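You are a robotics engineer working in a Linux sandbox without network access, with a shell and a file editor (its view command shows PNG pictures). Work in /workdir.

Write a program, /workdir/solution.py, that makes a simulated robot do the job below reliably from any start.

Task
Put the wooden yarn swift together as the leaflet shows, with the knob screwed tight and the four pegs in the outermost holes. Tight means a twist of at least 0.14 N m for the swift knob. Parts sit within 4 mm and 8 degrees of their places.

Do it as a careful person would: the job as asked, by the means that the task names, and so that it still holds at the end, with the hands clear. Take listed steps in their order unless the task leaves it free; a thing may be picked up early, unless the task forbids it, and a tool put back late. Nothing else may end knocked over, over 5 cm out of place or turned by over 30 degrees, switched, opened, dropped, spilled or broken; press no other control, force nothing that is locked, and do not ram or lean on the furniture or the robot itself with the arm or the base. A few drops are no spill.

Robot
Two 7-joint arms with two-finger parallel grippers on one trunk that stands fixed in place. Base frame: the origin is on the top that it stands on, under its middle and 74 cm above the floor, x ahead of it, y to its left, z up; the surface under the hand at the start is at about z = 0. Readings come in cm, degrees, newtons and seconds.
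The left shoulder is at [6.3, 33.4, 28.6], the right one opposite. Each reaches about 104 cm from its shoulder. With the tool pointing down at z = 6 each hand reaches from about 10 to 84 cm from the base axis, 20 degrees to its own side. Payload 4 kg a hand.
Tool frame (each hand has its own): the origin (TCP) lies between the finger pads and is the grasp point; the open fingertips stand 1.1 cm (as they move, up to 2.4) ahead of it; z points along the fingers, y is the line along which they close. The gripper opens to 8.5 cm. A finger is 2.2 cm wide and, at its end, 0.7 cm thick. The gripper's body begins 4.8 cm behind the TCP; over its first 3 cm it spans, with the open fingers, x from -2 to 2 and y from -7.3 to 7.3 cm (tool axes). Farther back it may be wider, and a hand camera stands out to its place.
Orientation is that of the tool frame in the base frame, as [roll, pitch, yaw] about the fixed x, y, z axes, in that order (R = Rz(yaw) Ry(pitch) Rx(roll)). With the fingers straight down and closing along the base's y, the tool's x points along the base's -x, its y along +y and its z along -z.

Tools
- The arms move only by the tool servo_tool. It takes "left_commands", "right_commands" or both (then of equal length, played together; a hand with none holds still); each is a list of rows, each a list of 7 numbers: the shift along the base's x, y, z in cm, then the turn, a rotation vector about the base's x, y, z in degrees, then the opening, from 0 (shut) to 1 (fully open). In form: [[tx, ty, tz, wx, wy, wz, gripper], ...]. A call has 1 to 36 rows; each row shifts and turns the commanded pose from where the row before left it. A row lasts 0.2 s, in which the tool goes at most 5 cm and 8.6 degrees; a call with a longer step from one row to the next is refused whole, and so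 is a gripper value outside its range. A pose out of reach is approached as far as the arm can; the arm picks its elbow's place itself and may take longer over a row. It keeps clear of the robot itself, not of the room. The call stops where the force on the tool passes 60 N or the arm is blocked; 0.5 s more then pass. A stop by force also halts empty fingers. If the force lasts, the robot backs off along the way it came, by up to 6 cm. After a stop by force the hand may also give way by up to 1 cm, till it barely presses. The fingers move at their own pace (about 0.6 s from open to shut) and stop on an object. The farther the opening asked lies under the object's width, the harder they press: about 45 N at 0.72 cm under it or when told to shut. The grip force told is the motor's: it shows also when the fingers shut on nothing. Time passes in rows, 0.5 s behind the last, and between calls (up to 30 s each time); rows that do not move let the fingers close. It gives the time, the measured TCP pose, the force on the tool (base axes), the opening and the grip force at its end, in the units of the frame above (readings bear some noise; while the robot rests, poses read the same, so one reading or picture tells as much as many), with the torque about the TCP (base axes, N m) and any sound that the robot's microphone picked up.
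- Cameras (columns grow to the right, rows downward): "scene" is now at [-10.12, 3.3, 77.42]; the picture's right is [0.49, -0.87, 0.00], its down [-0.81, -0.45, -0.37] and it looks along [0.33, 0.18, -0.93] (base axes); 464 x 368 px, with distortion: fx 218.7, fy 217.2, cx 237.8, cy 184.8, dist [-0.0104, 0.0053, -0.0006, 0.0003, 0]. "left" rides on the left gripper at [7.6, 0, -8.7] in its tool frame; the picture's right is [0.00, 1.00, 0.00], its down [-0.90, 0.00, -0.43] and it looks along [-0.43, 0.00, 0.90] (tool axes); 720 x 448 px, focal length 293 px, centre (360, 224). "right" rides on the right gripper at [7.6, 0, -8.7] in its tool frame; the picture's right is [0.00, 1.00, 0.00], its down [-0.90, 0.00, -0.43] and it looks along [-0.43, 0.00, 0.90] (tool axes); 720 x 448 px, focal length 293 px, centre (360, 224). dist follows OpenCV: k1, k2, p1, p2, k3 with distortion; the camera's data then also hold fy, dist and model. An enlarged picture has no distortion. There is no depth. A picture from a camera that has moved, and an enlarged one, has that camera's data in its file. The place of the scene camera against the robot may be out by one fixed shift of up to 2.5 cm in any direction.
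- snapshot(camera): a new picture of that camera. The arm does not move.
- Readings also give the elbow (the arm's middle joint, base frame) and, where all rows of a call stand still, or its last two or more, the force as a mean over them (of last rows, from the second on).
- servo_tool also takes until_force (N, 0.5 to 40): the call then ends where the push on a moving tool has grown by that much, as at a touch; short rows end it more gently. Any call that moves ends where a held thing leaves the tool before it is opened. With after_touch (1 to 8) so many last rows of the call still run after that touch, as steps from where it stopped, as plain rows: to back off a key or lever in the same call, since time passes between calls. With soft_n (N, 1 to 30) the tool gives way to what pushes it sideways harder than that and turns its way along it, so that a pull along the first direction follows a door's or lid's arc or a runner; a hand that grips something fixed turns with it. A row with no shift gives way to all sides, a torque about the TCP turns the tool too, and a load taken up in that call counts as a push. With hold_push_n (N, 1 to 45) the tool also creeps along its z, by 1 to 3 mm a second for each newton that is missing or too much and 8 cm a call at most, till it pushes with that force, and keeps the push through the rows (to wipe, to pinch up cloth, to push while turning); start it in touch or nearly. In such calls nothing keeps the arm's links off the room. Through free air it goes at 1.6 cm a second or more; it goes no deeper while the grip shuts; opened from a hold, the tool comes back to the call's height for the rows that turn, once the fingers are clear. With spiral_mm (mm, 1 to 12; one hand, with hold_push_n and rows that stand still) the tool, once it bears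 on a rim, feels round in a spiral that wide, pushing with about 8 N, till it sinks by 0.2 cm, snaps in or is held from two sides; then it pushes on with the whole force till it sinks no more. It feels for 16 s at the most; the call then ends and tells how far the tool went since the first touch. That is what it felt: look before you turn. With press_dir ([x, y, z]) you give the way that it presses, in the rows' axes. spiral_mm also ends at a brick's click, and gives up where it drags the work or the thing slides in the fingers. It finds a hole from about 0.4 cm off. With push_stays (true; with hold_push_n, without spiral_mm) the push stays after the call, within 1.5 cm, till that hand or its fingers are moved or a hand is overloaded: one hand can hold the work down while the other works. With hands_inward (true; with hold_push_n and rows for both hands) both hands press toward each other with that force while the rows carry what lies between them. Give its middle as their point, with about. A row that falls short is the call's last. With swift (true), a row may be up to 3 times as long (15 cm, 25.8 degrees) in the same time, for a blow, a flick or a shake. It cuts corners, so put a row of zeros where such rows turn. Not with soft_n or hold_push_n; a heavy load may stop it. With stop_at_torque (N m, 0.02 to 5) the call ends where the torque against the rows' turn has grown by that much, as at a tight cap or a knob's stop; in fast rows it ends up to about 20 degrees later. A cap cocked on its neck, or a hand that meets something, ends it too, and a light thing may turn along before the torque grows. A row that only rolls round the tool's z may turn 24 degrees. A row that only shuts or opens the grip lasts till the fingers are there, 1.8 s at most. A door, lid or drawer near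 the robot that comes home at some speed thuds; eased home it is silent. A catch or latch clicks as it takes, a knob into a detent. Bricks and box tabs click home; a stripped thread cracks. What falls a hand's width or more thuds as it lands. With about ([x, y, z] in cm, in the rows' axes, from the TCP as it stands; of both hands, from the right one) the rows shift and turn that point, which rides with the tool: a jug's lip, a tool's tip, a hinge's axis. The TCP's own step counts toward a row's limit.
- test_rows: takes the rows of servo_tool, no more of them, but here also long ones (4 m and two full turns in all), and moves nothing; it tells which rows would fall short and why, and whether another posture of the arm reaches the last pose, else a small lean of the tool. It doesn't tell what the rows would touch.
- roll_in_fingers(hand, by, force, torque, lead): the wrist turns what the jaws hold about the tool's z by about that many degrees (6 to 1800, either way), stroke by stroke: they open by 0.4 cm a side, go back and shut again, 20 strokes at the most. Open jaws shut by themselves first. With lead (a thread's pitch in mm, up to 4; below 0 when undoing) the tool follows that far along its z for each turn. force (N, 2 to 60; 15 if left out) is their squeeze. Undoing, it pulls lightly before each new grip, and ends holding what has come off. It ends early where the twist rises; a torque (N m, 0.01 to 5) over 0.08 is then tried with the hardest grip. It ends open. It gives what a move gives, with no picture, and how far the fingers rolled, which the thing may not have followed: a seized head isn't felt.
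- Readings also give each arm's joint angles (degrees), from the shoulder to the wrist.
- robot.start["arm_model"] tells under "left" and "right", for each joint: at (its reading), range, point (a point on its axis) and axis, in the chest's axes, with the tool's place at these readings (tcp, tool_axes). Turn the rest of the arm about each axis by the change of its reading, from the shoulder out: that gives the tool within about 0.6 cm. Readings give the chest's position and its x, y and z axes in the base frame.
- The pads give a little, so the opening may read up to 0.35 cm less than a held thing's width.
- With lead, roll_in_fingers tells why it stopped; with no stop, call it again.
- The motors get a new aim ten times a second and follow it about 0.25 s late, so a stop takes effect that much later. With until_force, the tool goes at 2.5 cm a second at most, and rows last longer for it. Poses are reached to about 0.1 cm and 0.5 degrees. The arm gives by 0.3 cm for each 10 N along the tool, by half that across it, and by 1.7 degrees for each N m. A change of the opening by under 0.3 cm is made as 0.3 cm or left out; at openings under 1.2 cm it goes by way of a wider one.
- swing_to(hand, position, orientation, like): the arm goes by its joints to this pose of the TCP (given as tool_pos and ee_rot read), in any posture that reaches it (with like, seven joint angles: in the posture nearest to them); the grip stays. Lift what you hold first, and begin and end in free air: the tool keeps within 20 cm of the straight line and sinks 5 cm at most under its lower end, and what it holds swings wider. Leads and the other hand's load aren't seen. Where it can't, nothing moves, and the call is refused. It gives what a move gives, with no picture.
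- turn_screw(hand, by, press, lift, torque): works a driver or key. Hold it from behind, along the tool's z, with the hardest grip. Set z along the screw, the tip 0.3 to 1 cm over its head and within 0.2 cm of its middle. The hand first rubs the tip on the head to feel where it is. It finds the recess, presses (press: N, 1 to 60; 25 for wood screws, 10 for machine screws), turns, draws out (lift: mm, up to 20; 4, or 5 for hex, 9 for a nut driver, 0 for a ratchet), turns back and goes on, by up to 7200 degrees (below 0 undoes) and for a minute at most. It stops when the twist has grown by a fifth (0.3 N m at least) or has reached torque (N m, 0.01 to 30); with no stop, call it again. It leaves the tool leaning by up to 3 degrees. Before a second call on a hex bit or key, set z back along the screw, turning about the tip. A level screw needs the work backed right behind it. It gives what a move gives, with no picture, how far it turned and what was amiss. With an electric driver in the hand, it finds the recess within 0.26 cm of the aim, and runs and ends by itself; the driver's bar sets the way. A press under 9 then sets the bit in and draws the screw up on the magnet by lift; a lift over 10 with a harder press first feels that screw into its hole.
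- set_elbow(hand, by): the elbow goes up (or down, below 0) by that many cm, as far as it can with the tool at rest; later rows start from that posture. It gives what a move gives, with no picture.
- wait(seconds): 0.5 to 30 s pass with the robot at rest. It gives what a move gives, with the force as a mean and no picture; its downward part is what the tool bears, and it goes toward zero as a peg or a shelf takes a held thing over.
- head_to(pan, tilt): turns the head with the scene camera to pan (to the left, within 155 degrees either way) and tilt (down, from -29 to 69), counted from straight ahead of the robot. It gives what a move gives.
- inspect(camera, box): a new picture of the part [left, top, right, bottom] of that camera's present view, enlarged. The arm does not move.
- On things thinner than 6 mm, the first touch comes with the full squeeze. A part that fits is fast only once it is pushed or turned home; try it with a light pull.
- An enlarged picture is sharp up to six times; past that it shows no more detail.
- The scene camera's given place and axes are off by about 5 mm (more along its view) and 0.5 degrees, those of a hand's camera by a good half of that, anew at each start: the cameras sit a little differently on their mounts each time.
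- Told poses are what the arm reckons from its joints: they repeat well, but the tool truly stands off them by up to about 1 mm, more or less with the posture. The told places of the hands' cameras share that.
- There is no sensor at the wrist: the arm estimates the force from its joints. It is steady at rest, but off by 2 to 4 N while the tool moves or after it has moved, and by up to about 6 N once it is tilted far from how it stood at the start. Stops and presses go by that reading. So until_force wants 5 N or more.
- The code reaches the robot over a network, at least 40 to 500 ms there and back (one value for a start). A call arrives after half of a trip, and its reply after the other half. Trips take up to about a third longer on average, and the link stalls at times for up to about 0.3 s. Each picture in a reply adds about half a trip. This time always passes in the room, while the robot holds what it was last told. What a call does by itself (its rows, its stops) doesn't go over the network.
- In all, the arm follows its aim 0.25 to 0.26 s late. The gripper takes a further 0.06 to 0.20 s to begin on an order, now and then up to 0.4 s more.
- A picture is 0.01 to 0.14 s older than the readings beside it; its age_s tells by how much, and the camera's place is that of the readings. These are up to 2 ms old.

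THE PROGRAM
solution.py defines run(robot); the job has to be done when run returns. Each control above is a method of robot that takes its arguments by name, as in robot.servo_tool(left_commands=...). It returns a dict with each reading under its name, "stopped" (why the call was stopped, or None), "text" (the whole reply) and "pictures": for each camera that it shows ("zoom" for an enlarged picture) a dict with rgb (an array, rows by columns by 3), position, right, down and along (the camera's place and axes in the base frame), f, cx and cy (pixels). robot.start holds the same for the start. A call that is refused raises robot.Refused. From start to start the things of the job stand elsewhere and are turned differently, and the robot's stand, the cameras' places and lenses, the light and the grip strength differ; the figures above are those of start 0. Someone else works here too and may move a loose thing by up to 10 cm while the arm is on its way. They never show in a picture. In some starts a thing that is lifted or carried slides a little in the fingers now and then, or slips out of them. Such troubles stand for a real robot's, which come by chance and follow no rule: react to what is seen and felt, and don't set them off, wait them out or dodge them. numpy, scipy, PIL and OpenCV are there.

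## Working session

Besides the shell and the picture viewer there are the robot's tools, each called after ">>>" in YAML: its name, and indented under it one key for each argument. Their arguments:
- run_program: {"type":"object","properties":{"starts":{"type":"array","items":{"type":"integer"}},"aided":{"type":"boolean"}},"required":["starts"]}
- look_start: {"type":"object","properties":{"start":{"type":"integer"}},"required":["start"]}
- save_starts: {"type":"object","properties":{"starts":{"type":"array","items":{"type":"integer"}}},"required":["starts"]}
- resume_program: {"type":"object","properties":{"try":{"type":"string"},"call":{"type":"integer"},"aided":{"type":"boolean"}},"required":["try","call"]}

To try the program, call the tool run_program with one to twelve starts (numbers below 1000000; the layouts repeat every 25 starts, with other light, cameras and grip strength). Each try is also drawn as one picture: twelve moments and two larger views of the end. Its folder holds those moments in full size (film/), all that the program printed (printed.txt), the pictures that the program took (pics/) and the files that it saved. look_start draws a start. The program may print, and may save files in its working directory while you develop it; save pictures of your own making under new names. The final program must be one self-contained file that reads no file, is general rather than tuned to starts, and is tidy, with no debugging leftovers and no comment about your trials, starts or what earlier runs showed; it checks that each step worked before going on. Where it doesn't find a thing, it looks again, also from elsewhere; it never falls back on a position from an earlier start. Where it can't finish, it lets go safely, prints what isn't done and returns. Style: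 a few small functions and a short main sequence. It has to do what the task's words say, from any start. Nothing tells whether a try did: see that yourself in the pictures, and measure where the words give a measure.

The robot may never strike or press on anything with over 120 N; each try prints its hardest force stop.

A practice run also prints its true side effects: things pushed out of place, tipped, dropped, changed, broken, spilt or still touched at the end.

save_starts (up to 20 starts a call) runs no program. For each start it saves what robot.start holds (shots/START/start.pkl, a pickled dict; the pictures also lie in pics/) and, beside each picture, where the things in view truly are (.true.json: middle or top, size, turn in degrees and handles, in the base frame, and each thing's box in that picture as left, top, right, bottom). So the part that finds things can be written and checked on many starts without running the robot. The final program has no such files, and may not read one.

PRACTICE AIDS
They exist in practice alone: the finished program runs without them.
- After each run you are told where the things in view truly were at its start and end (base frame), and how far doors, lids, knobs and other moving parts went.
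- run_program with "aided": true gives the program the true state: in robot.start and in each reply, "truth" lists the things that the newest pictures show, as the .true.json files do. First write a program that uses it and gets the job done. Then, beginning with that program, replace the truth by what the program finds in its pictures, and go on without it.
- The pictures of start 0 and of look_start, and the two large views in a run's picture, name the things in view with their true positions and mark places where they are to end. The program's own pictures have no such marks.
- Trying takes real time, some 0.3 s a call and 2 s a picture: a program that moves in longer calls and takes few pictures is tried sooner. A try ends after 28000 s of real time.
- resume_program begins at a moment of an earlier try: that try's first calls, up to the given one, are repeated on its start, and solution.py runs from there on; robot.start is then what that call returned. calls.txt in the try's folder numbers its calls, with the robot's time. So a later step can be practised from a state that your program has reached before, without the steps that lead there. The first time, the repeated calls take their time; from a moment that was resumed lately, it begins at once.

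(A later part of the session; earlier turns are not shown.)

```bash
cd /workdir; cat src/f_job.py
```

```text
# ---------------------------------------------------------------- the job

TRIES = 4
NEAR = [.5, .5, .03, .1, .1, 1.5]
PROPOSED = [.25, .25, .03, .1, .1, 1]
HELD = [.5, .05, .4, .3, 3, .3]
MIDDLE = (26, 15, -10)
ZONES = {'left': [(28, 50, 18), (27, 33, 0), MIDDLE], 'right': [(29, -12, 15), MIDDLE, (22, 0, 30)]}
RESTS = {'swift foot': [0], 'collar': [2.1, 0], 'washer': [2.9, 2.1, 0], 'knob': [2.1, 0], 'peg': [.5]}
SEAT = {'swift foot': 0., 'cross foot': 0., 'collar': 2.2, 'washer': 4.4, 'lower arm': 4.9, 'upper arm': 4.9,
        'knob': 6.8, 'peg': 5.1}
YAW = {'cross foot': 90., 'upper arm': 90.}
MATE = {'cross foot': FOOT, 'upper arm': LOWER_ARM}


def grips(part, pose):
    """Ways to take a part, the best first, as (the part's pose turned to suit, the tool's pose)."""
    if part in (CROSS_FOOT, LOWER_ARM, UPPER_ARM):
        pose = Pose(pose.at, turn([0, 0, wrap(pose.yaw - 20, 180) + 20 - pose.yaw]) @ pose.axes)
        yield pose, tool(pose.at + (3.8 + part.width / 4) * toward(pose.yaw) + 2.85 * UP, pose.yaw, 22)
        return
    tips, leans, best = {'swift foot': (4.8, [0, 15], 45), 'collar': (.25, [37, 25, 15], 45), 'knob': (.4, [0, 15, 25], 10),
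                         'washer': (max(-.45, .1 - pose.at[2]), [37, 25, 15], 45), 'peg': (6., [15, 25], 45)}[part.name]
    for lean in leans:
        for heading in sorted(range(-75, 106, 10), key=lambda h: abs(h - best)):
            above = tips + 2.3 * np.cos(np.radians(lean)) + 1.1 * np.sin(np.radians(lean))
            yield (pose if part is FOOT else level(pose.at, heading),
                   tool(pose.at + lean / 50 * toward(heading) + above * UP, heading, lean))


def peck(hand, goal, tries=14):
    """Lowers the load gently to the goal; where it catches, it is lifted a little and tried beside that spot."""
    for k in range(tries):
        aim = goal.shifted(.035 * np.sqrt(k) * toward(137.5 * k))
        if k:
            hand.carry(Pose(at_height(aim.at, hand.load_pose().at[2] + .3), aim.axes))
        if not hand.carry(aim, step=.1, touch=5):
            note('   pecks', k)  # DEV
            return True
    return False


def line_up(hand, mark, pose, height, aside):
    """Holds the load beside the mark it goes to and measures both in one picture; returns it and the mark's pose."""
    hand.carry(pose.shifted(height * UP + aside))
    tops = hand.load_pose().place(hand.load.height * UP), pose.place(mark.height * UP)
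    view = hand.look(np.mean(tops, 0))
    hand.held = view.tool.inverse() @ sight(hand.load, view, view.tool @ hand.held, HELD)
    return view, level(at_height(sight(mark, view, pose, [.4, .4, .02, .1, .1, .1]).at, pose.at[2]), pose.yaw)


class Bench:
    """The two hands, and what is known of the things on the mat."""

    def __init__(self, robot):
        self.left, self.right = Hand(robot, 'left'), Hand(robot, 'right')
        self.leaflet = self.foot = self.arms = self.source = None
        self.fitted, self.spare_pegs = [], []

    def hand_for(self, part):
        return self.left if part in (CROSS_FOOT, LOWER_ARM, UPPER_ARM) else self.right

    def look_round(self):
        for hand in self.left, self.right:
            hand.move(Pose(at_height(hand.pose.at, 39), hand.pose.axes))
        for hand in self.left, self.right:
            hand.swing(UNFOLD[hand.side])
        views = self.left.survey()
        self.left.rest()
        views += self.right.survey()
        score, self.leaflet = search(LEAFLET, views, [42, 15], 36, [level([0, 0, 0], a) for a in range(-45, 45)])[0]
        tell('found', LEAFLET, self.leaflet, score)  # DEV

    def spot(self, part, views):
        """Where the views show such a part, other than on the swift; the surest first."""
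        def apart(spots):
            return (np.abs(self.foot.local(spots))[..., :2] > [13, 2.5]).any(-1) if self.fitted else spots[..., 2] == 0

        yaws = range(-90, 90, 2) if isinstance(part, Bar) else [0]
        stances = [level([0, 0, z], yaw) for z in RESTS.get(part.name, [.8, 0]) for yaw in yaws]
        proposals = search(part, views, (views[0].eye + views[1].eye) / 2, 28, stances, 3 if isinstance(part, Bar) else 6, apart)
        note('   proposals', part.name, [(round(float(s), 2), p.at) for s, p in proposals])  # DEV
        found = [refind(part, views, pose, PROPOSED) for score, pose in proposals if score > max(.15, .6 * proposals[0][0])]
        return [pose for score, pose in sorted(found, key=lambda f: -f[0]) if score > SURE and right_way_up(part, views, pose)]

    def find(self, part):
        hand = self.hand_for(part)
        for zone in ([MIDDLE] if part is FOOT else []) + ZONES[hand.side]:
            views = hand.look_over(*zone)
            if zone is ZONES['right'][0]:
                self.spare_pegs = self.spot(PEG, views)
            found = self.spare_pegs if part is PEG and zone is ZONES['right'][0] else self.spot(part, views)
            if found:
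                return found[0]
        raise Trouble(f'the {part.name} is nowhere to be seen')

    def obstacles(self, taken):
        """Points on the leaflet and on the parts other than the one at `taken`."""
        face = [[LEAFLET.slope * z, y, z] for z in range(0, 27, 2) for y in range(-21, 22, 2)]
        things = self.fitted + [(PEG, pose) for pose in self.spare_pegs]
        return np.vstack([self.leaflet.place(face)] + [pose.place(part.bulk()) for part, pose in things
                                                       if np.linalg.norm((pose.at - taken.at)[:2]) > 1])

    def take(self, part, pose):
        """Grips a part in the best way that is clear and in reach."""
        hand, span = self.hand_for(part), STUD.width if part is FOOT else part.width
        opening, points = span + 1.8, self.obstacles(pose)
        for pose, goal in grips(part, pose):
            if min(clearance(goal.shifted(z * UP), opening, points) for z in (0, 3, 6)) > .7 and hand.reaches(*hand.route(goal)):
                break
        else:
            raise Trouble(f'the {part.name} is out of reach')
        note('   grip', part.name, 'heading %.0f lean %.0f' % (wrap(bearing(goal.axes[:, 1]) - 90), 180 - goal.tilt))  # DEV
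        hand.opening = opening
        hand.travel(goal.shifted(4.5 * UP))
        seen = sight(part, hand.look(), pose, NEAR)
        seen = level(seen.at, seen.yaw if isinstance(part, Bar) else pose.yaw)
        goal = seen @ pose.inverse() @ goal
        hand.move(goal.shifted(4 * UP))
        if hand.move(goal, step=.5, touch=10):
            raise Trouble(f'the fingers met something above the {part.name}')
        if abs(hand.grip(0) - span) > .5:
            raise Trouble(f'the fingers missed the {part.name}')
        hand.load, hand.held, self.source = part, hand.measured().inverse() @ seen, seen
        return hand

    def set_down(self, hand, pose):
        hand.carry(pose.shifted(UP), step=2)
        hand.carry(pose.shifted(-.1 * UP), step=.2, touch=10)
        hand.release()

    def place_of(self, part):
        return level(at_height(self.foot.at, SEAT[part.name]), self.foot.yaw + YAW.get(part.name, 0))

    def place_foot(self, part, place, pose):
        pose = pose or self.find(FOOT)
        pose = level(pose.at, wrap(pose.yaw - place.yaw, 180) + place.yaw)
        hand = self.take(FOOT, pose)
        hand.carry(self.source.shifted(.8 * UP), step=1)
        self.set_down(hand, place)

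    def thread_on(self, part, place, pose):
        """Takes a part to the stud and lowers it on to its seat."""
        hand = self.take(part, pose or self.find(part))
        if isinstance(part, Bar):
            yaw = place.yaw
            aside = 3.6 * toward(yaw + 90)
            hand.carry(*plan_carry(part, self.source, level(place.at + aside, yaw), self.leaflet))
        else:
            yaw, aside = 0, 3.2 * toward(0)
            hand.travel(hand.tool_for(level(at_height(place.at + aside, 12), yaw)))
        recess = part.height / 2 if part.name in MATE else 0
        for _ in range(3):
            view, base = line_up(hand, STUD, level(at_height(place.at, 0), yaw), STUD.height + 2, aside)
            if part.name in MATE:
                mate = MATE[part.name]
                base = level(base.at, sight(mate, view, level(at_height(base.at, SEAT[mate.name]), yaw - 90), [.03, .03, .03, .1, .1, 2]).yaw + 90)
            hand.carry(base.shifted((STUD.height + 1.5) * UP), step=1.5)
            hand.carry(base.shifted((STUD.height + .4 - recess) * UP), step=1.5)
            if peck(hand, base.shifted(max(STUD.height - 1.6 - recess, place.at[2] + .1) * UP)):
                caught = hand.carry(base.shifted(min(place.at[2] + 2.6, hand.load_pose().at[2]) * UP), step=.3, touch=8)
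                caught or hand.carry(base.shifted((place.at[2] - .1) * UP), step=.15, touch=8)
            note('   left %.2f' % (hand.load_pose().at[2] - place.at[2]))  # DEV
            if hand.load_pose().at[2] < place.at[2] + .7:
                return hand.release()
            hand.carry(base.shifted((STUD.height + 2) * UP), step=1)
        raise Trouble(f'the {part.name} does not go on')

    def start_knob(self, place):
        """Sets the knob on the stud's tip, gripped from straight above."""
        hand = self.take(KNOB, self.find(KNOB))
        if hand.pose.tilt < 177:
            spot = level(at_height(place.at, 0) + [11.5, -11.5, 0], 45)
            hand.travel(hand.tool_for(spot.shifted(2 * UP)))
            self.set_down(hand, spot)
            self.take(KNOB, spot)
        base, aside = level(at_height(place.at, 0), 45), 1.8 * toward(45)
        hand.travel(hand.tool_for(base.shifted(11 * UP + aside)))
        base = line_up(hand, STUD, base, STUD.height + 1.5, aside)[1]
        hand.held = Pose(hand.held.at, hand.pose.axes.T @ base.axes)
        for z in (1., .4):
            hand.carry(base.shifted((STUD.height + z) * UP))
        while hand.carry(base.shifted(place.at[2] * UP), step=.08, touch=5) and hand.load_pose().at[2] > STUD.height + .15:
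            pass
        note('   knob touch', hand.load_pose().at)  # DEV
        hand.load = None

    def screw_knob(self, part, place, pose):
        """Screws the knob down while the left fingertips keep the foot from turning along."""
        hand, other = self.right, self.left
        if pose is None:
            self.start_knob(place)
        else:
            hand.opening = KNOB.width + 1.8
            hand.travel(tool(pose.at + 7 * UP, 45, 0))
            hand.move(tool(pose.at + 2.7 * UP, 45, 0), step=.5, touch=10)
        axes = attitude(self.foot.yaw + 110, 42)
        brace = Pose(self.foot.place([-11.5, 2.45, 1.8]) - axes @ [1.1, .7, 2.4], axes)
        before = brace.shifted(2 * toward(self.foot.yaw + 110) + UP)
        other.opening = 0
        other.travel(before)
        other.move(brace, step=.5)
        for _ in range(6):
            stopped = hand.call('roll_in_fingers', hand=hand.side, by=1800, force=20, torque=.25, lead=1.25)
            note('   roll', hand.reply.get('fingers rolled'), stopped)  # DEV
            if stopped:
                break
        hand.pose, hand.opening = hand.measured(), KNOB.width + 1.8
        hand.move(hand.pose.shifted(6 * UP), step=1)
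        other.move(before)
        other.rest()
        hand.move(tool(hand.pose.at + 3 * UP, hand.pose.yaw - 180, 0))
        hand.swing(tool([22, 8, 22], 20, 10))

    def insert_peg(self, part, place, pose):
        """Takes a peg to its hole; a peg that misses tips the loose arm and meets its stop early."""
        hand = self.take(PEG, pose or self.find(PEG))
        hand.move(hand.pose.shifted(2.5 * UP), step=1)
        hole = place.shifted(PEG.tenon * UP)
        via = at_height((place.at + self.foot.at) / 2 if place.at[1] < self.foot.at[1] - 9 else self.foot.at, 12)
        points = self.obstacles(place)
        for heading in sorted(range(-75, 76, 15), key=lambda h: abs(h - np.interp(place.at[1], [15, 33], [30, -60]))):
            hole, aside = level(hole.at, heading), 2 * toward(heading)
            path = [hand.tool_for(p) for p in (level(via, heading), hole.shifted(3 * UP + aside))]
            low = hand.tool_for(hole.shifted(-3 * UP))
            if min(clearance(p, 3.4, points) for p in (path[-1], low)) > .7 and hand.reaches(*hand.route(*path), low):
                break
        else:
            raise Trouble('the hole is out of reach')
        hand.travel(*path)
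        for k in range(8):
            hole = line_up(hand, PEG_HOLE, hole, 1.5, aside)[1]
            aim = hole.shifted(.03 * np.sqrt(k) * toward(137.5 * k))
            for z in (1., .35):
                hand.carry(aim.shifted(z * UP), step=1)
            note('   peg aim error', 10 * (hand.load_pose().at - aim.at)[:2])  # DEV
            hand.carry(aim.shifted(-2.4 * UP), step=.12, touch=5)
            note('   peg depth %.2f' % hand.load_pose().at[2], 10 * (hand.load_pose().at - aim.at)[:2])  # DEV
            if hand.load_pose().at[2] < hole.at[2] - 2.1:
                hand.carry(aim.shifted(-PEG.tenon * UP), step=.3)
                return hand.release()
            hand.carry(aim.shifted(1.5 * UP), step=.5)
        raise Trouble('the peg does not go in')

    def look_at_place(self, part, place):
        """The part's pose if it is at or just over its place."""
        hand = self.hand_for(part)
        zone = MIDDLE if part is not PEG else (max(place.at[0] + 5, 14), min(place.at[1], 24), -20)
        views = hand.look_over(*zone)
        slack = {'peg': [.5, .5, .3, 4, 4, .1], 'swift foot': NEAR}.get(part.name, [.25, .25, .7, .3, .3, 3 if isinstance(part, Bar) else .1])
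        score, pose = refind(part, views, place, slack)
        if part is KNOB:
            self.arms = refind(UPPER_ARM, views, self.place_of(UPPER_ARM), [.25, .25, .3, .1, .1, 4])[1]
            pose = pose.shifted((SEAT['upper arm'] - self.arms.at[2]) * UP)
        hand.rest()
        return pose if score > SURE else None

    def let_go(self):
        """Puts back whatever is still held, and takes the hands away."""
        for hand in self.right, self.left:
            if hand.load and hand.reading('width') > .4:
                if hand is self.left:
                    hand.carry(*plan_carry(hand.load, hand.load_pose(), self.source, self.leaflet))
                elif hand.load is not FOOT:
                    hand.travel(hand.tool_for(self.source.shifted(3 * UP)))
                self.set_down(hand, self.source)
            hand.load = None
            if hand.pose.at[2] < hand.clear_height - 1:
                hand.release()
            hand.rest()

    def see_to(self, part, place, put_on):
        """Gets a part to its place, trying again until a look shows it sitting there; returns its pose."""
        pose = None
        for _ in range(TRIES):
            note('==', part.name)  # DEV
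            try:
                put_on(part, place, pose)
            except Trouble as trouble:
                print(f'{trouble}; trying again')
                note('TROUBLE', trouble)  # DEV
                self.let_go()
            pose = self.look_at_place(part, place)
            if pose and pose.at[2] - place.at[2] < (.2 if part is KNOB else .55) and pose.tilt < 5:
                self.fitted.append((part, pose))
                return pose
            note('NOT SEATED')  # DEV
        raise Trouble(f'the {part.name} is not in its place')


def run(robot):
    bench = Bench(robot)
    bench.look_round()
    gap = room(bench.leaflet, np.array([26., 15.5, 5.]))
    bench.foot = bench.see_to(FOOT, level([np.clip(gap + 4, 16, 18), 15.5, 0], -90), bench.place_foot)
    for part in CROSS_FOOT, COLLAR, WASHER, LOWER_ARM, UPPER_ARM, KNOB:
        pose = bench.see_to(part, bench.place_of(part), bench.screw_knob if part is KNOB else bench.thread_on)
        bench.foot = level(at_height(pose.at, 0), bench.foot.yaw)
    bench.right.clear_height = 20.5
    for angle in 90, 180, 0, -90:
        bench.see_to(PEG, level(at_height(bench.arms.place(PEG_REACH * toward(angle)), SEAT['peg'])), bench.insert_peg)
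```

```bash
cd /workdir; ls runs | tail -20; cat resume.py; cat exp.py; cat dev.py; cat mont.py; ls runs/026_start1 | head -20; grep -n "== peg" runs/026_start*/log.txt
```

```text
010_start25
011_start12
012_start12
013_start12
014_start12
015_start12
016_start12
017_start12
018_start12
019_start12
020_start12
021_start12
022_start12
023_start12
024_start12
025_start1
026_start1
026_start4
026_start5
026_start6

def resume(robot, mounts=None):
    robot.start = robot.wait(seconds=.5)
    b = Bench(robot)
    for h in (b.left, b.right):
        h.opening = 0 if h.reading('gripper_force') > 10 else float(h.reading('width'))
        h.mount = np.array(mounts[h.side]); h.cast = colour_cast([h.look().picture])
    return b
M12 = {'left': [-0.04, -0.21, -0.43, -0.12, 0.05, -0.09], 'right': [-0.02, -0.03, -0.4, -0.06, -0.12, -0.04]}
M12 = {'left': [-0.07, -0.04, -0.49, 0.11, 0, -0.02], 'right': [-0.01, -0.01, -0.36, -0.07, -0.12, -0.03]}
def text(r): return ' | '.join(l for l in r['text'].split('\n') if not l.startswith(('left_', 'chest', 'head', 'right_elbow', 'right_joint', 'truth')))[:900]

def run(robot):
    b = resume(robot, M12); hand = b.right
    def show(tag):
        m = hand.measured(); e = m.at - hand.pose.at; r = Rotation.from_matrix(m.axes @ hand.pose.axes.T).as_rotvec(degrees=True)
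        note(tag, np.round(10 * e, 1), np.round(r, 2), 'tip', np.round(10 * (m.place([-1.7, 0, 8.3]) - hand.pose.place([-1.7, 0, 8.3]))[:2], 1))
    for at, h in (([36, 15, 24], 45), ([17, -2, 24], 45)):
        hand.travel(tool(at, h, 15), 26); show('arrive')
        for k in range(3): hand.move(hand.pose); show('still')
        for d in ([0, 0, -1],) * 3 + ([.1, 0, 0],) * 4 + ([-.1, 0, 0],) * 4 + ([0, .1, 0],) * 4 + ([0, -.1, 0],) * 4 + ([0, 0, -.3],) * 4 + ([0, 0, .3],) * 2:
            hand.move(hand.pose.shifted(d), step=.1); show(str(d))
import pickle, glob, numpy as np, cv2, json, sys
src=''.join(open(f).read() for f in sorted(glob.glob('/workdir/src/*.py')))
NOLOG=1; exec(src)
np.set_printoptions(precision=2,suppress=True,linewidth=200)
def survey(n): return pickle.load(open(f'/workdir/runs/009_start{n}/survey.pkl','rb'))
def rgb(lab): return np.uint8(np.clip(cv2.cvtColor(np.nan_to_num(lab).astype(np.float32),cv2.COLOR_Lab2RGB)*255,0,255))
def save(name,im): cv2.imwrite('/workdir/pics/'+name,im[...,::-1] if im.ndim==3 else im)
def loadpic(path):
    d=json.load(open(path.replace('.png','.json'))); d['rgb']=cv2.imread(path)[...,::-1].copy(); return d
def calviews(pics):
    g=colour_cast(pics); V=[View(p,np.zeros(6),g) for p in pics]; m=calibrate(V); return V,m,g
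def show(t):
    t=np.nan_to_num(t); g=np.ones(t.shape[:2]); c=np.dstack([np.exp(t[...,1]),g,np.exp(-t[...,2])]); c*=(np.exp(t[...,0])/c.mean(-1))[...,None]
    return np.uint8(np.clip(c*115-8,0,255))
def draw(view,items,k=1):
    im=cv2.resize(show(view.tint),None,fx=k,fy=k,interpolation=cv2.INTER_CUBIC)
    for part,pose in items:
        e=part.edges(pose.local(view.eye))
        for p in view.pixel(pose.place(e[:,:3])):
            if abs(p).max()<3000: cv2.circle(im,tuple(np.int32(np.rint(((p+.5)*k-.5)*16))),10,(0,255,255),-1,cv2.LINE_AA,4)
    return im

def err(p,ts):
    t=min(ts,key=lambda t:np.linalg.norm(p.at[:2]-t['centre'][:2])); return np.array([*(p.at[:2]-t['centre'][:2]),p.at[2]-t['foot_top_z'][0]]), round(wrap(p.yaw-t['yaw'],180),1)
import sys
from PIL import Image
def mont(files, out, cols=2, scale=1.0):
    ims=[Image.open(f).convert('RGB') for f in files]
    ims=[i.resize((int(i.width*scale),int(i.height*scale)),Image.LANCZOS) for i in ims]
    w=max(i.width for i in ims);h=max(i.height for i in ims)
    rows=(len(ims)+cols-1)//cols
    M=Image.new('RGB',(w*cols,h*rows))
    for k,i in enumerate(ims): M.paste(i,((k%cols)*w,(k//cols)*h))
    M.save(out)
if __name__=='__main__':
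    mont(sys.argv[4:],sys.argv[1],int(sys.argv[2]),float(sys.argv[3]))
calls.txt
film
film.png
log.txt
ov000.jpg
ov000.pkl
ov001.jpg
ov001.pkl
ov002.jpg
ov002.pkl
ov003.jpg
ov003.pkl
ov004.jpg
ov004.pkl
ov005.jpg
ov005.pkl
ov006.jpg
ov006.pkl
ov007.jpg
ov007.pkl
runs/026_start1/log.txt:335:== peg
runs/026_start1/log.txt:368:== peg
runs/026_start1/log.txt:441:== peg
runs/026_start1/log.txt:565:== peg
runs/026_start4/log.txt:319:== peg
runs/026_start4/log.txt:441:== peg
runs/026_start4/log.txt:567:== peg
runs/026_start4/log.txt:665:== peg
runs/026_start5/log.txt:400:== peg
runs/026_start5/log.txt:522:== peg
runs/026_start5/log.txt:622:== peg
runs/026_start5/log.txt:748:== peg
```

```bash
cd /workdir; sed -n 319,445p runs/026_start4/log.txt | cut -c1-230
```

```text
== peg
      . r servo 626.3 [ 27.45 -15.98  22.99] q [-17.  35. -75. 106.  20.  80. 129.] F [ 0.   0.7 -1.4] w 8.52 
      . r servo 628.3 [30.54 -7.99 22.98] q [ -1.  41. -69.  94.  23.  84. 124.] F [-0.2 -0.7 -0.3] w 8.52 
   proposals peg [(0.92, array([ 26.83, -17.62,   0.5 ])), (0.86, array([ 21.33, -17.92,   0.5 ])), (0.85, array([26.33, -9.62,  0.5 ])), (0.84, array([20.83, -9.92,  0.5 ])), (0.36, array([22.63, -9.52,  0.5 ])), (0.33, array([ 2
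   refind peg [ 26.83 -17.6    0.5 ] yaw -0.0 tilt 0.0 0.57 [-0.    0.03 -0.  ] | true [26.9, -17.6, 5.6] yaw -87.0 tilt 0 z [0.5, 10.6]
      (ov051)
   refind peg [ 21.34 -17.93   0.5 ] yaw 0.0 tilt 0.0 0.67 [ 0.01 -0.01 -0.  ] | true [21.4, -17.9, 5.6] yaw -87.0 tilt 0 z [0.5, 10.6]
      (ov052)
   refind peg [26.36 -9.59  0.5 ] yaw 0.0 tilt 0.0 0.8 [ 0.03  0.03 -0.  ] | true [26.4, -9.6, 5.6] yaw -87.0 tilt 0 z [0.5, 10.6]
      (ov053)
   refind peg [20.87 -9.93  0.5 ] yaw 0.0 tilt 0.0 0.67 [ 0.04 -0.01 -0.  ] | true [21.0, -9.9, 5.6] yaw -87.0 tilt 0 z [0.5, 10.6]
      (ov054)
   grip peg heading 45 lean 15
      . r servo 634.0 [26.54 -9.44 13.45] q [  5.  47. -70. 111.  38.  71. 133.] F [ 1.3  1.6 -0.8] w 3.44 
   refind peg [26.39 -9.6   0.5 ] yaw 45.0 tilt 0.0 0.68 [ 0.03 -0.    0.  ] | true [26.4, -9.6, 5.6] yaw -87.0 tilt 0 z [0.5, 10.6]
      (ov055)
      . r servo 635.5 [26.57 -9.47 13.04] q [  5.  47. -69. 111.  39.  71. 133.] F [-1.5  1.4 -0.5] w 3.44 
      . r servo 638.0 [26.59 -9.38  9.  ] q [  7.  51. -65. 113.  43.  66. 130.] F [-0.3  1.5 -0.4] w 3.44 
      . r servo 639.2 [26.59 -9.4   9.  ] q [  7.  51. -65. 113.  43.  66. 130.] F [-0.6  1.2 -0.3] w 1.56 
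      . r servo 640.5 [26.57 -9.38 11.54] q [  6.  48. -68. 112.  40.  69. 132.] F [-0.2  1.7 -0.5] w 1.56 
      . r servo 646.0 [19.56 31.39 18.15] q [ 58.  50. -34.  62.  18.  62.  34.] F [ 0.2  1.7 -0.1] w 1.56 
      . r servo 646.9 [19.54 31.29 16.69] q [ 58.  51. -34.  63.  19.  60.  34.] F [-0.3  1.5 -1.5] w 1.56 
   refind peg [19.39 31.33  8.66] yaw -60.0 tilt 6.9 0.78 [ 0.13 -0.12  0.55] | true [19.4, 31.4, 13.2] yaw 168.0 tilt 0 z [8.1, 18.2]
      (ov056)
   refind peg hole [18.44 33.33  6.7 ] yaw -60.0 tilt 0.0 0.98 [ 0.05  0.01 -0.  ] 
      (ov057)
      . r servo 648.9 [18.94 32.45 15.56] q [ 54.  51. -37.  69.  17.  50.  36.] F [ 0.8  1.5 -1.2] w 1.56 
      . r servo 649.8 [18.9  32.27 14.85] q [ 54.  52. -37.  70.  17.  50.  36.] F [-0.7  0.3  0.2] w 1.56 
   peg aim error [-0.41 -1.52]
      . r servo 655.0 [18.93 32.4  12.79] q [ 54.  53. -36.  71.  18.  47.  36.] F [-0.4  3.1  2.1] w 1.56 stopped in row 22 (right hand): the force on the tool changed by as much as was asked; the commanded pose now lies on the r
   peg depth 4.91 [-0.11 -0.22]
      . r servo 657.1 [18.84 32.34 16.02] q [ 54.  51. -37.  69.  17.  51.  36.] F [-0.6  0.5 -1.2] w 1.56 
      . r servo 658.0 [19.9  30.65 16.03] q [ 51.  50. -38.  72.  16.  50.  37.] F [ 0.5  2.4 -0.5] w 1.56 
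   refind peg [19.32 31.58  8.47] yaw -60.0 tilt 0.5 0.79 [-0.02  0.05  0.37] | true [19.7, 31.1, 12.6] yaw 168.0 tilt 7 z [7.4, 17.7]
      (ov058)
   refind peg hole [18.32 33.28  6.7 ] yaw -60.0 tilt 0.0 0.99 [-0.12 -0.05 -0.  ] 
      (ov059)
      . r servo 660.3 [18.83 32.39 15.18] q [ 54.  51. -37.  69.  17.  50.  36.] F [ 0.5  1.  -0.8] w 1.56 
      . r servo 661.2 [18.85 32.32 14.51] q [ 55.  52. -36.  70.  17.  50.  35.] F [0.8 1.6 0.5] w 1.56 
   peg aim error [ 0.67 -0.71]
      . r servo 666.2 [18.88 32.5  12.65] q [ 55.  53. -36.  70.  18.  48.  35.] F [0.5 1.9 1.9] w 1.56 stopped in row 22 (right hand): the force on the tool changed by as much as was asked; the commanded pose now lies on the row'
   peg depth 5.13 [0.9  1.06]
      . r servo 668.3 [18.82 32.33 15.73] q [ 55.  51. -36.  69.  17.  51.  35.] F [ 0.4  0.2 -1.6] w 1.56 
      . r servo 669.3 [19.83 30.65 15.67] q [ 52.  50. -37.  72.  16.  50.  37.] F [0.7 1.6 0. ] w 1.56 
   refind peg [19.23 31.58  8.33] yaw -60.2 tilt 1.2 0.76 [ 0.02 -0.02  0.25] | true [19.6, 31.2, 12.2] yaw 168.0 tilt 6 z [7.1, 17.3]
      (ov060)
   refind peg hole [18.27 33.25  6.7 ] yaw -60.0 tilt 0.0 0.99 [-0.05 -0.03 -0.  ] 
      (ov061)
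      . r servo 671.5 [18.86 32.24 14.83] q [ 53.  52. -37.  70.  16.  49.  36.] F [ 0.7  1.4 -0.8] w 1.56 
      . r servo 672.4 [18.79 32.16 14.28] q [ 54.  52. -37.  71.  17.  48.  36.] F [-1.9  1.8  0.2] w 1.56 
   peg aim error [-0.23 -0.27]
      . r servo 676.5 [18.85 32.25 12.79] q [ 54.  53. -36.  72.  17.  46.  36.] F [-0.3  1.7  2.6] w 1.56 stopped in row 17 (right hand): the force on the tool changed by as much as was asked; the commanded pose now lies on the r
   peg depth 5.54 [0.43 0.52]
      . r servo 678.4 [18.84 32.18 15.36] q [ 54.  51. -37.  70.  16.  49.  36.] F [-0.1  1.5  0. ] w 1.56 
      . r servo 679.3 [19.77 30.51 15.38] q [ 51.  50. -38.  73.  16.  48.  38.] F [-0.7  1.5 -1.9] w 1.56 
   refind peg [19.1  31.51  7.99] yaw -60.0 tilt 0.4 0.77 [ 0.01 -0.   -0.11] | true [19.5, 31.1, 11.9] yaw 168.0 tilt 7 z [6.8, 17.1]
      (ov062)
   refind peg hole [18.21 33.23  6.7 ] yaw -60.0 tilt 0.0 0.99 [-0.05 -0.02 -0.  ] 
      (ov063)
      . r servo 681.8 [18.81 32.32 15.08] q [ 54.  51. -37.  70.  16.  49.  36.] F [0.2 0.7 0.2] w 1.56 
      . r servo 682.7 [18.79 32.32 14.38] q [ 54.  52. -36.  70.  17.  49.  36.] F [-0.5  2.3 -0.9] w 1.56 
   peg aim error [ 0.44 -0.35]
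      . r servo 687.1 [18.81 32.39 12.7 ] q [ 54.  53. -36.  71.  17.  47.  36.] F [-0.4  1.6  2. ] w 1.56 stopped in row 19 (right hand): the force on the tool changed by as much as was asked; the commanded pose now lies on the r
   peg depth 5.33 [0.23 0.85]
      . r servo 689.0 [18.75 32.3  15.5 ] q [ 54.  51. -37.  70.  16.  50.  36.] F [ 0.9  0.2 -1.5] w 1.56 
      . r servo 690.1 [19.84 30.56 15.59] q [ 52.  50. -37.  73.  16.  49.  37.] F [-0.2  0.  -1.3] w 1.56 
   refind peg [19.21 31.49  8.19] yaw -60.0 tilt 0.5 0.77 [ 0.01 -0.03  0.04] | true [19.5, 31.1, 12.1] yaw 168.0 tilt 6 z [7.0, 17.3]
      (ov064)
   refind peg hole [18.16 33.26  6.7 ] yaw -60.0 tilt 0.0 0.99 [-0.06  0.03 -0.  ] 
      (ov065)
      . r servo 692.9 [18.6  32.32 14.99] q [ 54.  51. -37.  70.  16.  49.  36.] F [ 0.7  0.9 -0.6] w 1.56 
      . r servo 693.8 [18.67 32.27 14.38] q [ 54.  52. -37.  71.  16.  48.  36.] F [-0.5  1.5 -0.6] w 1.56 
   peg aim error [ 0.23 -0.21]
      . r servo 698.0 [18.65 32.36 12.73] q [ 54.  53. -36.  71.  17.  46.  36.] F [-0.3  1.1  1.6] w 1.56 stopped in row 17 (right hand): the force on the tool changed by as much as was asked; the commanded pose now lies on the r
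   peg depth 5.40 [0.09 0.58]
      . r servo 699.9 [18.55 32.28 15.54] q [ 54.  51. -37.  70.  16.  50.  36.] F [ 0.4  2.  -1.7] w 1.56 
      . r servo 700.8 [19.69 30.5  15.52] q [ 51.  50. -38.  74.  16.  48.  38.] F [ 1.1  0.5 -1.2] w 1.56 
   refind peg [19.09 31.49  8.24] yaw -60.1 tilt 0.3 0.77 [ 0.01 -0.01  0.07] | true [19.4, 31.0, 12.1] yaw 167.0 tilt 6 z [6.9, 17.2]
      (ov066)
   refind peg hole [18.05 33.21  6.7 ] yaw -60.0 tilt 0.0 0.99 [-0.1  -0.05 -0.  ] 
      (ov067)
      . r servo 703.6 [18.72 32.18 14.9 ] q [ 54.  51. -37.  71.  16.  48.  36.] F [ 0.1  0.  -2. ] w 1.56 
      . r servo 704.5 [18.65 32.17 14.27] q [ 53.  52. -37.  72.  16.  47.  37.] F [0.7 1.3 0.3] w 1.56 
   peg aim error [-0.08  0.19]
      . r servo 708.7 [18.65 32.29 12.77] q [ 54.  53. -36.  72.  16.  45.  37.] F [-0.5  1.8  3.1] w 1.56 stopped in row 18 (right hand): the force on the tool changed by as much as was asked; the commanded pose now lies on the r
   peg depth 5.52 [-0.02  1.28]
      . r servo 710.6 [18.67 32.19 15.38] q [ 54.  51. -37.  71.  16.  49.  36.] F [ 0.6  0.9 -1.4] w 1.56 
      . r servo 711.4 [19.59 30.48 15.44] q [ 51.  50. -38.  74.  15.  48.  38.] F [-0.7  1.2 -1.6] w 1.56 
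   refind peg [20.05 29.41  7.21] yaw -60.2 tilt 7.7 0.83 [ 1.09 -2.07 -0.94] | true [19.3, 31.0, 12.0] yaw 167.0 tilt 6 z [6.9, 17.1]
      (ov068)
   refind peg hole [18.06 33.22  6.7 ] yaw -60.0 tilt 0.0 0.99 [ 0.01  0.01 -0.  ] 
      (ov069)
      . r servo 714.3 [18.03 33.41 15.99] q [ 49.  51. -41.  76.  14.  40.  40.] F [ 0.4  1.  -0.6] w 1.56 
      . r servo 715.2 [17.94 33.35 15.26] q [ 49.  52. -41.  76.  14.  39.  40.] F [-0.7  1.9 -0.7] w 1.56 
   peg aim error [-0.66 -0.45]
      . r servo 719.9 [18.   33.46 13.48] q [ 49.  53. -40.  77.  14.  37.  40.] F [0.8 1.4 1.7] w 1.56 stopped in row 20 (right hand): the force on the tool changed by as much as was asked; the commanded pose now lies on the row'
   peg depth 5.20 [-0.09  0.96]
      . r servo 722.0 [17.97 33.37 16.41] q [ 49.  51. -41.  75.  14.  40.  40.] F [ 0.9  0.9 -1.5] w 1.56 
      . r servo 722.9 [18.92 31.59 16.51] q [ 46.  50. -42.  78.  13.  40.  41.] F [ 0.   2.9 -1.9] w 1.56 
   refind peg [18.57 31.87  8.24] yaw -59.8 tilt 3.4 0.73 [-0.41  0.41  0.08] | true [18.5, 32.5, 13.2] yaw 168.0 tilt 14 z [8.0, 18.3]
      (ov070)
   refind peg hole [18.1  33.62  6.7 ] yaw -60.0 tilt 0.0 0.43 [ 0.04  0.41 -0.  ] 
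      (ov071)
TROUBLE the peg hole is not where it was expected
      . r servo 728.7 [26.36 -9.6  11.67] q [  8.  59. -71. 102.  39.  83. 133.] F [0.  1.4 0.8] w 1.56 
      . r servo 729.5 [26.43 -9.48 10.35] q [  8.  60. -70. 102.  40.  82. 132.] F [-0.3  0.3 15.3] w 1.56 
      . r servo 731.9 [26.5  -9.3   8.98] q [  9.  61. -68. 103.  41.  81. 132.] F [ 2.3  3.1 19. ] w 1.56 
      . r servo 734.0 [26.47 -9.26  9.01] q [  9.  61. -68. 103.  41.  81. 132.] F [0.  1.2 0.4] w 3.32 
      . r servo 735.1 [26.29 -9.71 12.27] q [  8.  58. -71. 102.  38.  84. 133.] F [ 0.8  1.1 -2.2] w 3.32 
      . r servo 736.4 [26.28 -9.71 12.23] q [  8.  58. -71. 102.  38.  84. 133.] F [-0.1  1.  -1.7] w 5.12 
      . r servo 737.5 [26.31 -9.72 16.31] q [  7.  54. -74. 100.  35.  88. 134.] F [-0.2  0.9 -0.7] w 5.12 
      . r servo 739.8 [ 26.94 -26.06  21.85] q [-36.  40. -89. 115.  29.  85. 138.] F [ 0.8  1.5 -1.7] w 5.12 
      . r swing 740.7 [ 27.03 -26.02  21.99] q [-36.  41. -90. 115.  30.  86. 137.] F [-0.7  0.9 -2.4] w 5.12 
      . l servo 742.0 [28.01 56.03 21.96] q [-82.  40. -68.  98.  32.  90. 160.] F [-0.4  1.1 -0.9] w 0.0 
      . l swing 742.9 [28.01 56.03 21.96] q [-82.  40. -68.  98.  32.  90. 160.] F [-0.5  1.  -0.8] w 0.0 
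      . r servo 746.8 [21.76 19.98 22.96] q [ 37.  49. -56.  69.  19.  75.  76.] F [0.  0.6 0.4] w 8.52 
      . r servo 748.9 [24.92 27.92 22.94] q [ 48.  59. -52.  43.  22.  87.  80.] F [ 0.1  0.7 -2.3] w 8.52 
   refind peg [18.33 32.78  5.  ] yaw 0.1 tilt 5.1 0.2 [-0.05 -0.54 -0.1 ] | true [32.1, -7.0, 2.0] yaw 88.0 tilt 105 z [-0.4, 4.4]
      (ov072)
      . r servo 754.1 [ 26.99 -25.97  21.98] q [-37.  39. -88. 115.  28.  84. 140.] F [-0.2  0.2 -1.6] w 8.52 
      . r swing 755.1 [ 27.01 -26.    21.98] q [-37.  39. -88. 115.  29.  84. 140.] F [ 0.3  1.7 -1.3] w 8.52 
NOT SEATED
== peg
      . r servo 756.8 [ 27.44 -15.99  23.05] q [-18.  38. -79. 106.  23.  82. 125.] F [ 0.8  0.  -1.6] w 8.52 
      . r servo 758.8 [30.49 -7.99 22.99] q [ -2.  44. -73.  93.  25.  86. 121.] F [-0.2 -0.2 -1.2] w 8.52 
   proposals peg [(0.9, array([ 26.76, -17.62,   0.5 ])), (0.84, array([ 21.26, -18.02,   0.5 ])), (0.81, array([ 20.86, -10.02,   0.5 ])), (0.42, array([ 22.66, -15.62,   0.5 ])), (0.4, array([26.46, -9.42,  0.5 ])), (0.35, array
   refind peg [ 26.81 -17.59   0.5 ] yaw -0.0 tilt 0.0 0.54 [ 0.05  0.03 -0.  ] | true [26.9, -17.6, 5.6] yaw -87.0 tilt 0 z [0.5, 10.6]
```

```bash
cd /workdir; python3 mont.py pics/m.jpg 2 1 runs/026_start4/ov055.jpg runs/026_start4/ov056.jpg runs/026_start4/ov057.jpg runs/026_start4/ov058.jpg; grep -E "^==|refind peg |peg (aim|depth)|TROUBLE" runs/026_start1/log.txt | sed -n '/== peg/,$p' | cut -c1-170 | head -70
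```

```text
== peg
   refind peg [ 25.42 -10.09   0.5 ] yaw 0.0 tilt 0.0 0.52 [0.05 0.06 0.  ] | true [25.5, -10.1, 5.6] yaw -82.0 tilt 0 z [0.5, 10.6]
   refind peg [ 26.56 -18.     0.5 ] yaw -0.0 tilt 0.0 0.6 [-0.02  0.05  0.  ] | true [26.6, -18.1, 5.6] yaw -82.0 tilt 0 z [0.5, 10.6]
   refind peg [ 21.13 -18.8    0.5 ] yaw 0.0 tilt 0.0 0.66 [-0.05  0.05  0.  ] | true [21.2, -18.9, 5.6] yaw -82.0 tilt 0 z [0.5, 10.6]
   refind peg [ 20.  -10.9   0.5] yaw 0.0 tilt 0.0 0.6 [0.02 0.06 0.  ] | true [20.0, -10.9, 5.6] yaw -82.0 tilt 0 z [0.5, 10.6]
   refind peg [ 21.13 -18.74   0.5 ] yaw 45.0 tilt 0.0 0.61 [-0.    0.06  0.  ] | true [21.2, -18.9, 5.6] yaw -82.0 tilt 0 z [0.5, 10.6]
TROUBLE right hand: stopped in row 8 (right hand): the held thing left the tool; the commanded pose is now the measured one
   refind peg [18.37 32.19  5.  ] yaw 0.0 tilt 3.5 0.19 [ 0.11 -1.45 -0.1 ] | true [20.5, -0.3, 0.8] yaw 137.0 tilt 90 z [0.0, 1.6]
== peg
   refind peg [ 25.38 -10.09   0.5 ] yaw 0.0 tilt 0.0 0.5 [-0.02  0.   -0.  ] | true [25.5, -10.2, 5.6] yaw -82.0 tilt 0 z [0.5, 10.6]
   refind peg [ 26.55 -18.01   0.5 ] yaw -0.0 tilt 0.0 0.59 [-0.05 -0.02 -0.  ] | true [26.6, -18.1, 5.6] yaw -82.0 tilt 0 z [0.5, 10.6]
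   refind peg [ 19.97 -10.88   0.5 ] yaw -0.0 tilt 0.0 0.52 [-0.03  0.01 -0.  ] | true [20.0, -10.9, 5.6] yaw -82.0 tilt 0 z [0.5, 10.6]
   refind peg [ 26.56 -17.98   0.5 ] yaw 45.0 tilt 0.0 0.52 [0.01 0.03 0.  ] | true [26.6, -18.1, 5.6] yaw -82.0 tilt 0 z [0.5, 10.6]
   refind peg [19.29 31.9   8.83] yaw -60.0 tilt 6.7 0.75 [ 0.06 -0.05  0.63] | true [19.3, 31.9, 13.3] yaw 169.0 tilt 0 z [8.3, 18.4]
   refind peg hole [18.31 33.62  6.7 ] yaw -60.0 tilt 0.0 0.99 [ 0.05 -0.02 -0.  ] 
   peg aim error [ 0.29 -0.41]
   peg depth 4.87 [-0.41  0.03]
   refind peg [20.27 30.11  8.22] yaw -59.9 tilt 8.2 0.76 [ 1.07 -1.83  0.03] | true [19.5, 31.5, 12.7] yaw 169.0 tilt 6 z [7.5, 17.8]
   refind peg hole [18.21 33.69  6.7 ] yaw -60.0 tilt 0.0 0.97 [-0.1   0.07 -0.  ] 
   peg aim error [0.47 0.43]
   peg depth 5.58 [0.72 0.61]
   refind peg [19.16 32.05  7.68] yaw -59.7 tilt 1.6 0.77 [ 0.    0.11 -0.42] | true [18.7, 32.8, 12.7] yaw 170.0 tilt 15 z [7.6, 17.9]
   refind peg hole [18.3  33.98  6.7 ] yaw -60.0 tilt 0.0 0.5 [ 0.09  0.3  -0.  ] 
   peg aim error [0.77 0.11]
   peg depth 5.44 [-0.2   0.43]
   refind peg [19.18 32.36  7.89] yaw -60.0 tilt 1.3 0.78 [-0.03  0.1  -0.31] | true [18.7, 33.1, 13.2] yaw 169.0 tilt 13 z [8.1, 18.4]
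   refind peg hole [18.3  34.18  6.7 ] yaw -60.0 tilt 0.0 0.51 [-0.   0.2 -0. ] 
   peg aim error [ 0.35 -0.06]
   peg depth 4.23 [0.07 0.92]
   refind peg [18.86 34.22  5.03] yaw 0.1 tilt 6.4 0.3 [ 0.6   0.58 -0.07] | true [23.2, 38.9, 0.8] yaw 46.0 tilt 90 z [-0.2, 1.8]
== peg
   refind peg [ 25.38 -10.09   0.5 ] yaw 0.0 tilt 0.0 0.6 [0.03 0.05 0.  ] | true [25.5, -10.1, 5.6] yaw -82.0 tilt 0 z [0.5, 10.6]
   refind peg [ 19.97 -10.88   0.5 ] yaw 0.0 tilt 0.0 0.57 [0.02 0.05 0.  ] | true [20.0, -10.9, 5.6] yaw -82.0 tilt 0 z [0.5, 10.6]
   refind peg [ 25.39 -10.04   0.5 ] yaw 45.0 tilt 0.0 0.64 [0.   0.05 0.  ] | true [25.5, -10.1, 5.6] yaw -82.0 tilt 0 z [0.5, 10.6]
   refind peg [19.25 31.93  9.07] yaw -59.9 tilt 7.0 0.78 [-0.01 -0.04  0.82] | true [19.3, 31.9, 13.3] yaw 173.0 tilt 0 z [8.3, 18.4]
   refind peg hole [17.96 33.5   6.7 ] yaw -60.0 tilt 0.0 0.94 [-0.3  -0.14 -0.  ] 
   peg aim error [ 0.97 -0.28]
   peg depth 5.27 [0.58 0.19]
   refind peg [18.82 31.87  8.36] yaw -59.9 tilt 0.7 0.81 [-0.03  0.03  0.18] | true [19.2, 31.4, 12.5] yaw 173.0 tilt 7 z [7.3, 17.6]
   refind peg hole [17.92 33.59  6.7 ] yaw -60.0 tilt 0.0 0.97 [-0.04  0.09 -0.  ] 
   peg aim error [ 0.47 -0.64]
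   peg depth 5.30 [0.18 0.01]
   refind peg [18.8  31.85  8.33] yaw -59.8 tilt 0.3 0.8 [-0.   -0.    0.22] | true [19.1, 31.4, 12.2] yaw 173.0 tilt 6 z [7.0, 17.3]
   refind peg hole [17.77 33.61  6.7 ] yaw -60.0 tilt 0.0 0.99 [-0.14  0.02 -0.  ] 
   peg aim error [-0.12  0.26]
   peg depth 5.63 [-0.35  0.25]
   refind peg [18.78 31.92  8.2 ] yaw -60.1 tilt 0.2 0.8 [ 0.02 -0.01 -0.08] | true [19.1, 31.5, 12.1] yaw 173.0 tilt 7 z [7.0, 17.3]
   refind peg hole [17.73 33.65  6.7 ] yaw -60.0 tilt 0.0 0.99 [-0.04  0.04 -0.  ] 
   peg aim error [-0.24  0.27]
   peg depth 5.62 [ 0.17 -0.07]
   refind peg [18.71 31.94  8.23] yaw -60.1 tilt 0.4 0.79 [ 0.02 -0.09  0.15] | true [19.0, 31.5, 12.0] yaw 173.0 tilt 6 z [6.9, 17.2]
   refind peg hole [17.69 33.74  6.7 ] yaw -60.0 tilt 0.0 0.97 [-0.04  0.09 -0.  ] 
   peg aim error [ 0.01 -0.13]
   peg depth 6.61 [ 0.22 -0.25]
   refind peg [18.58 32.07  8.24] yaw -60.0 tilt 0.2 0.79 [-0.01 -0.    0.05] | true [18.9, 31.6, 12.0] yaw 173.0 tilt 6 z [6.8, 17.1]
   refind peg hole [17.56 33.67  6.7 ] yaw -60.0 tilt 0.0 0.95 [-0.13 -0.06 -0.  ] 
   peg aim error [-0.14 -0.05]
   peg depth 5.62 [ 0.06 -0.15]
   refind peg [18.54 31.89  8.19] yaw -60.0 tilt 0.2 0.79 [ 0.02 -0.03  0.01] | true [18.8, 31.5, 11.9] yaw 172.0 tilt 6 z [6.8, 17.1]
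   refind peg hole [17.57 33.66  6.7 ] yaw -60.0 tilt 0.0 0.99 [ 0.   -0.01 -0.  ] 
   peg aim error [-0.33 -0.32]
   peg depth 5.67 [0.27 0.58]
   refind peg [19.46 30.37  7.14] yaw -60.0 tilt 6.4 0.78 [ 1.04 -1.63 -0.95] | true [18.8, 31.5, 11.8] yaw 171.0 tilt 5 z [6.7, 16.9]
   refind peg hole [17.72 33.55  6.7 ] yaw -60.0 tilt 0.0 0.99 [ 0.16 -0.11 -0.  ] 
   peg aim error [0.34 0.52]
   peg depth 5.53 [0.97 1.14]
TROUBLE the peg does not go in
   refind peg [18.65 34.33  4.89] yaw 0.2 tilt 6.7 0.35 [ 0.39  0.69 -0.21] | true [23.2, 38.9, 0.8] yaw 46.0 tilt 90 z [-0.2, 1.8]
== peg
   refind peg [ 19.93 -10.87   0.5 ] yaw -0.0 tilt 0.0 0.56 [ 0.02  0.07 -0.  ] | true [20.0, -10.9, 5.6] yaw -82.0 tilt 0 z [0.5, 10.6]
```

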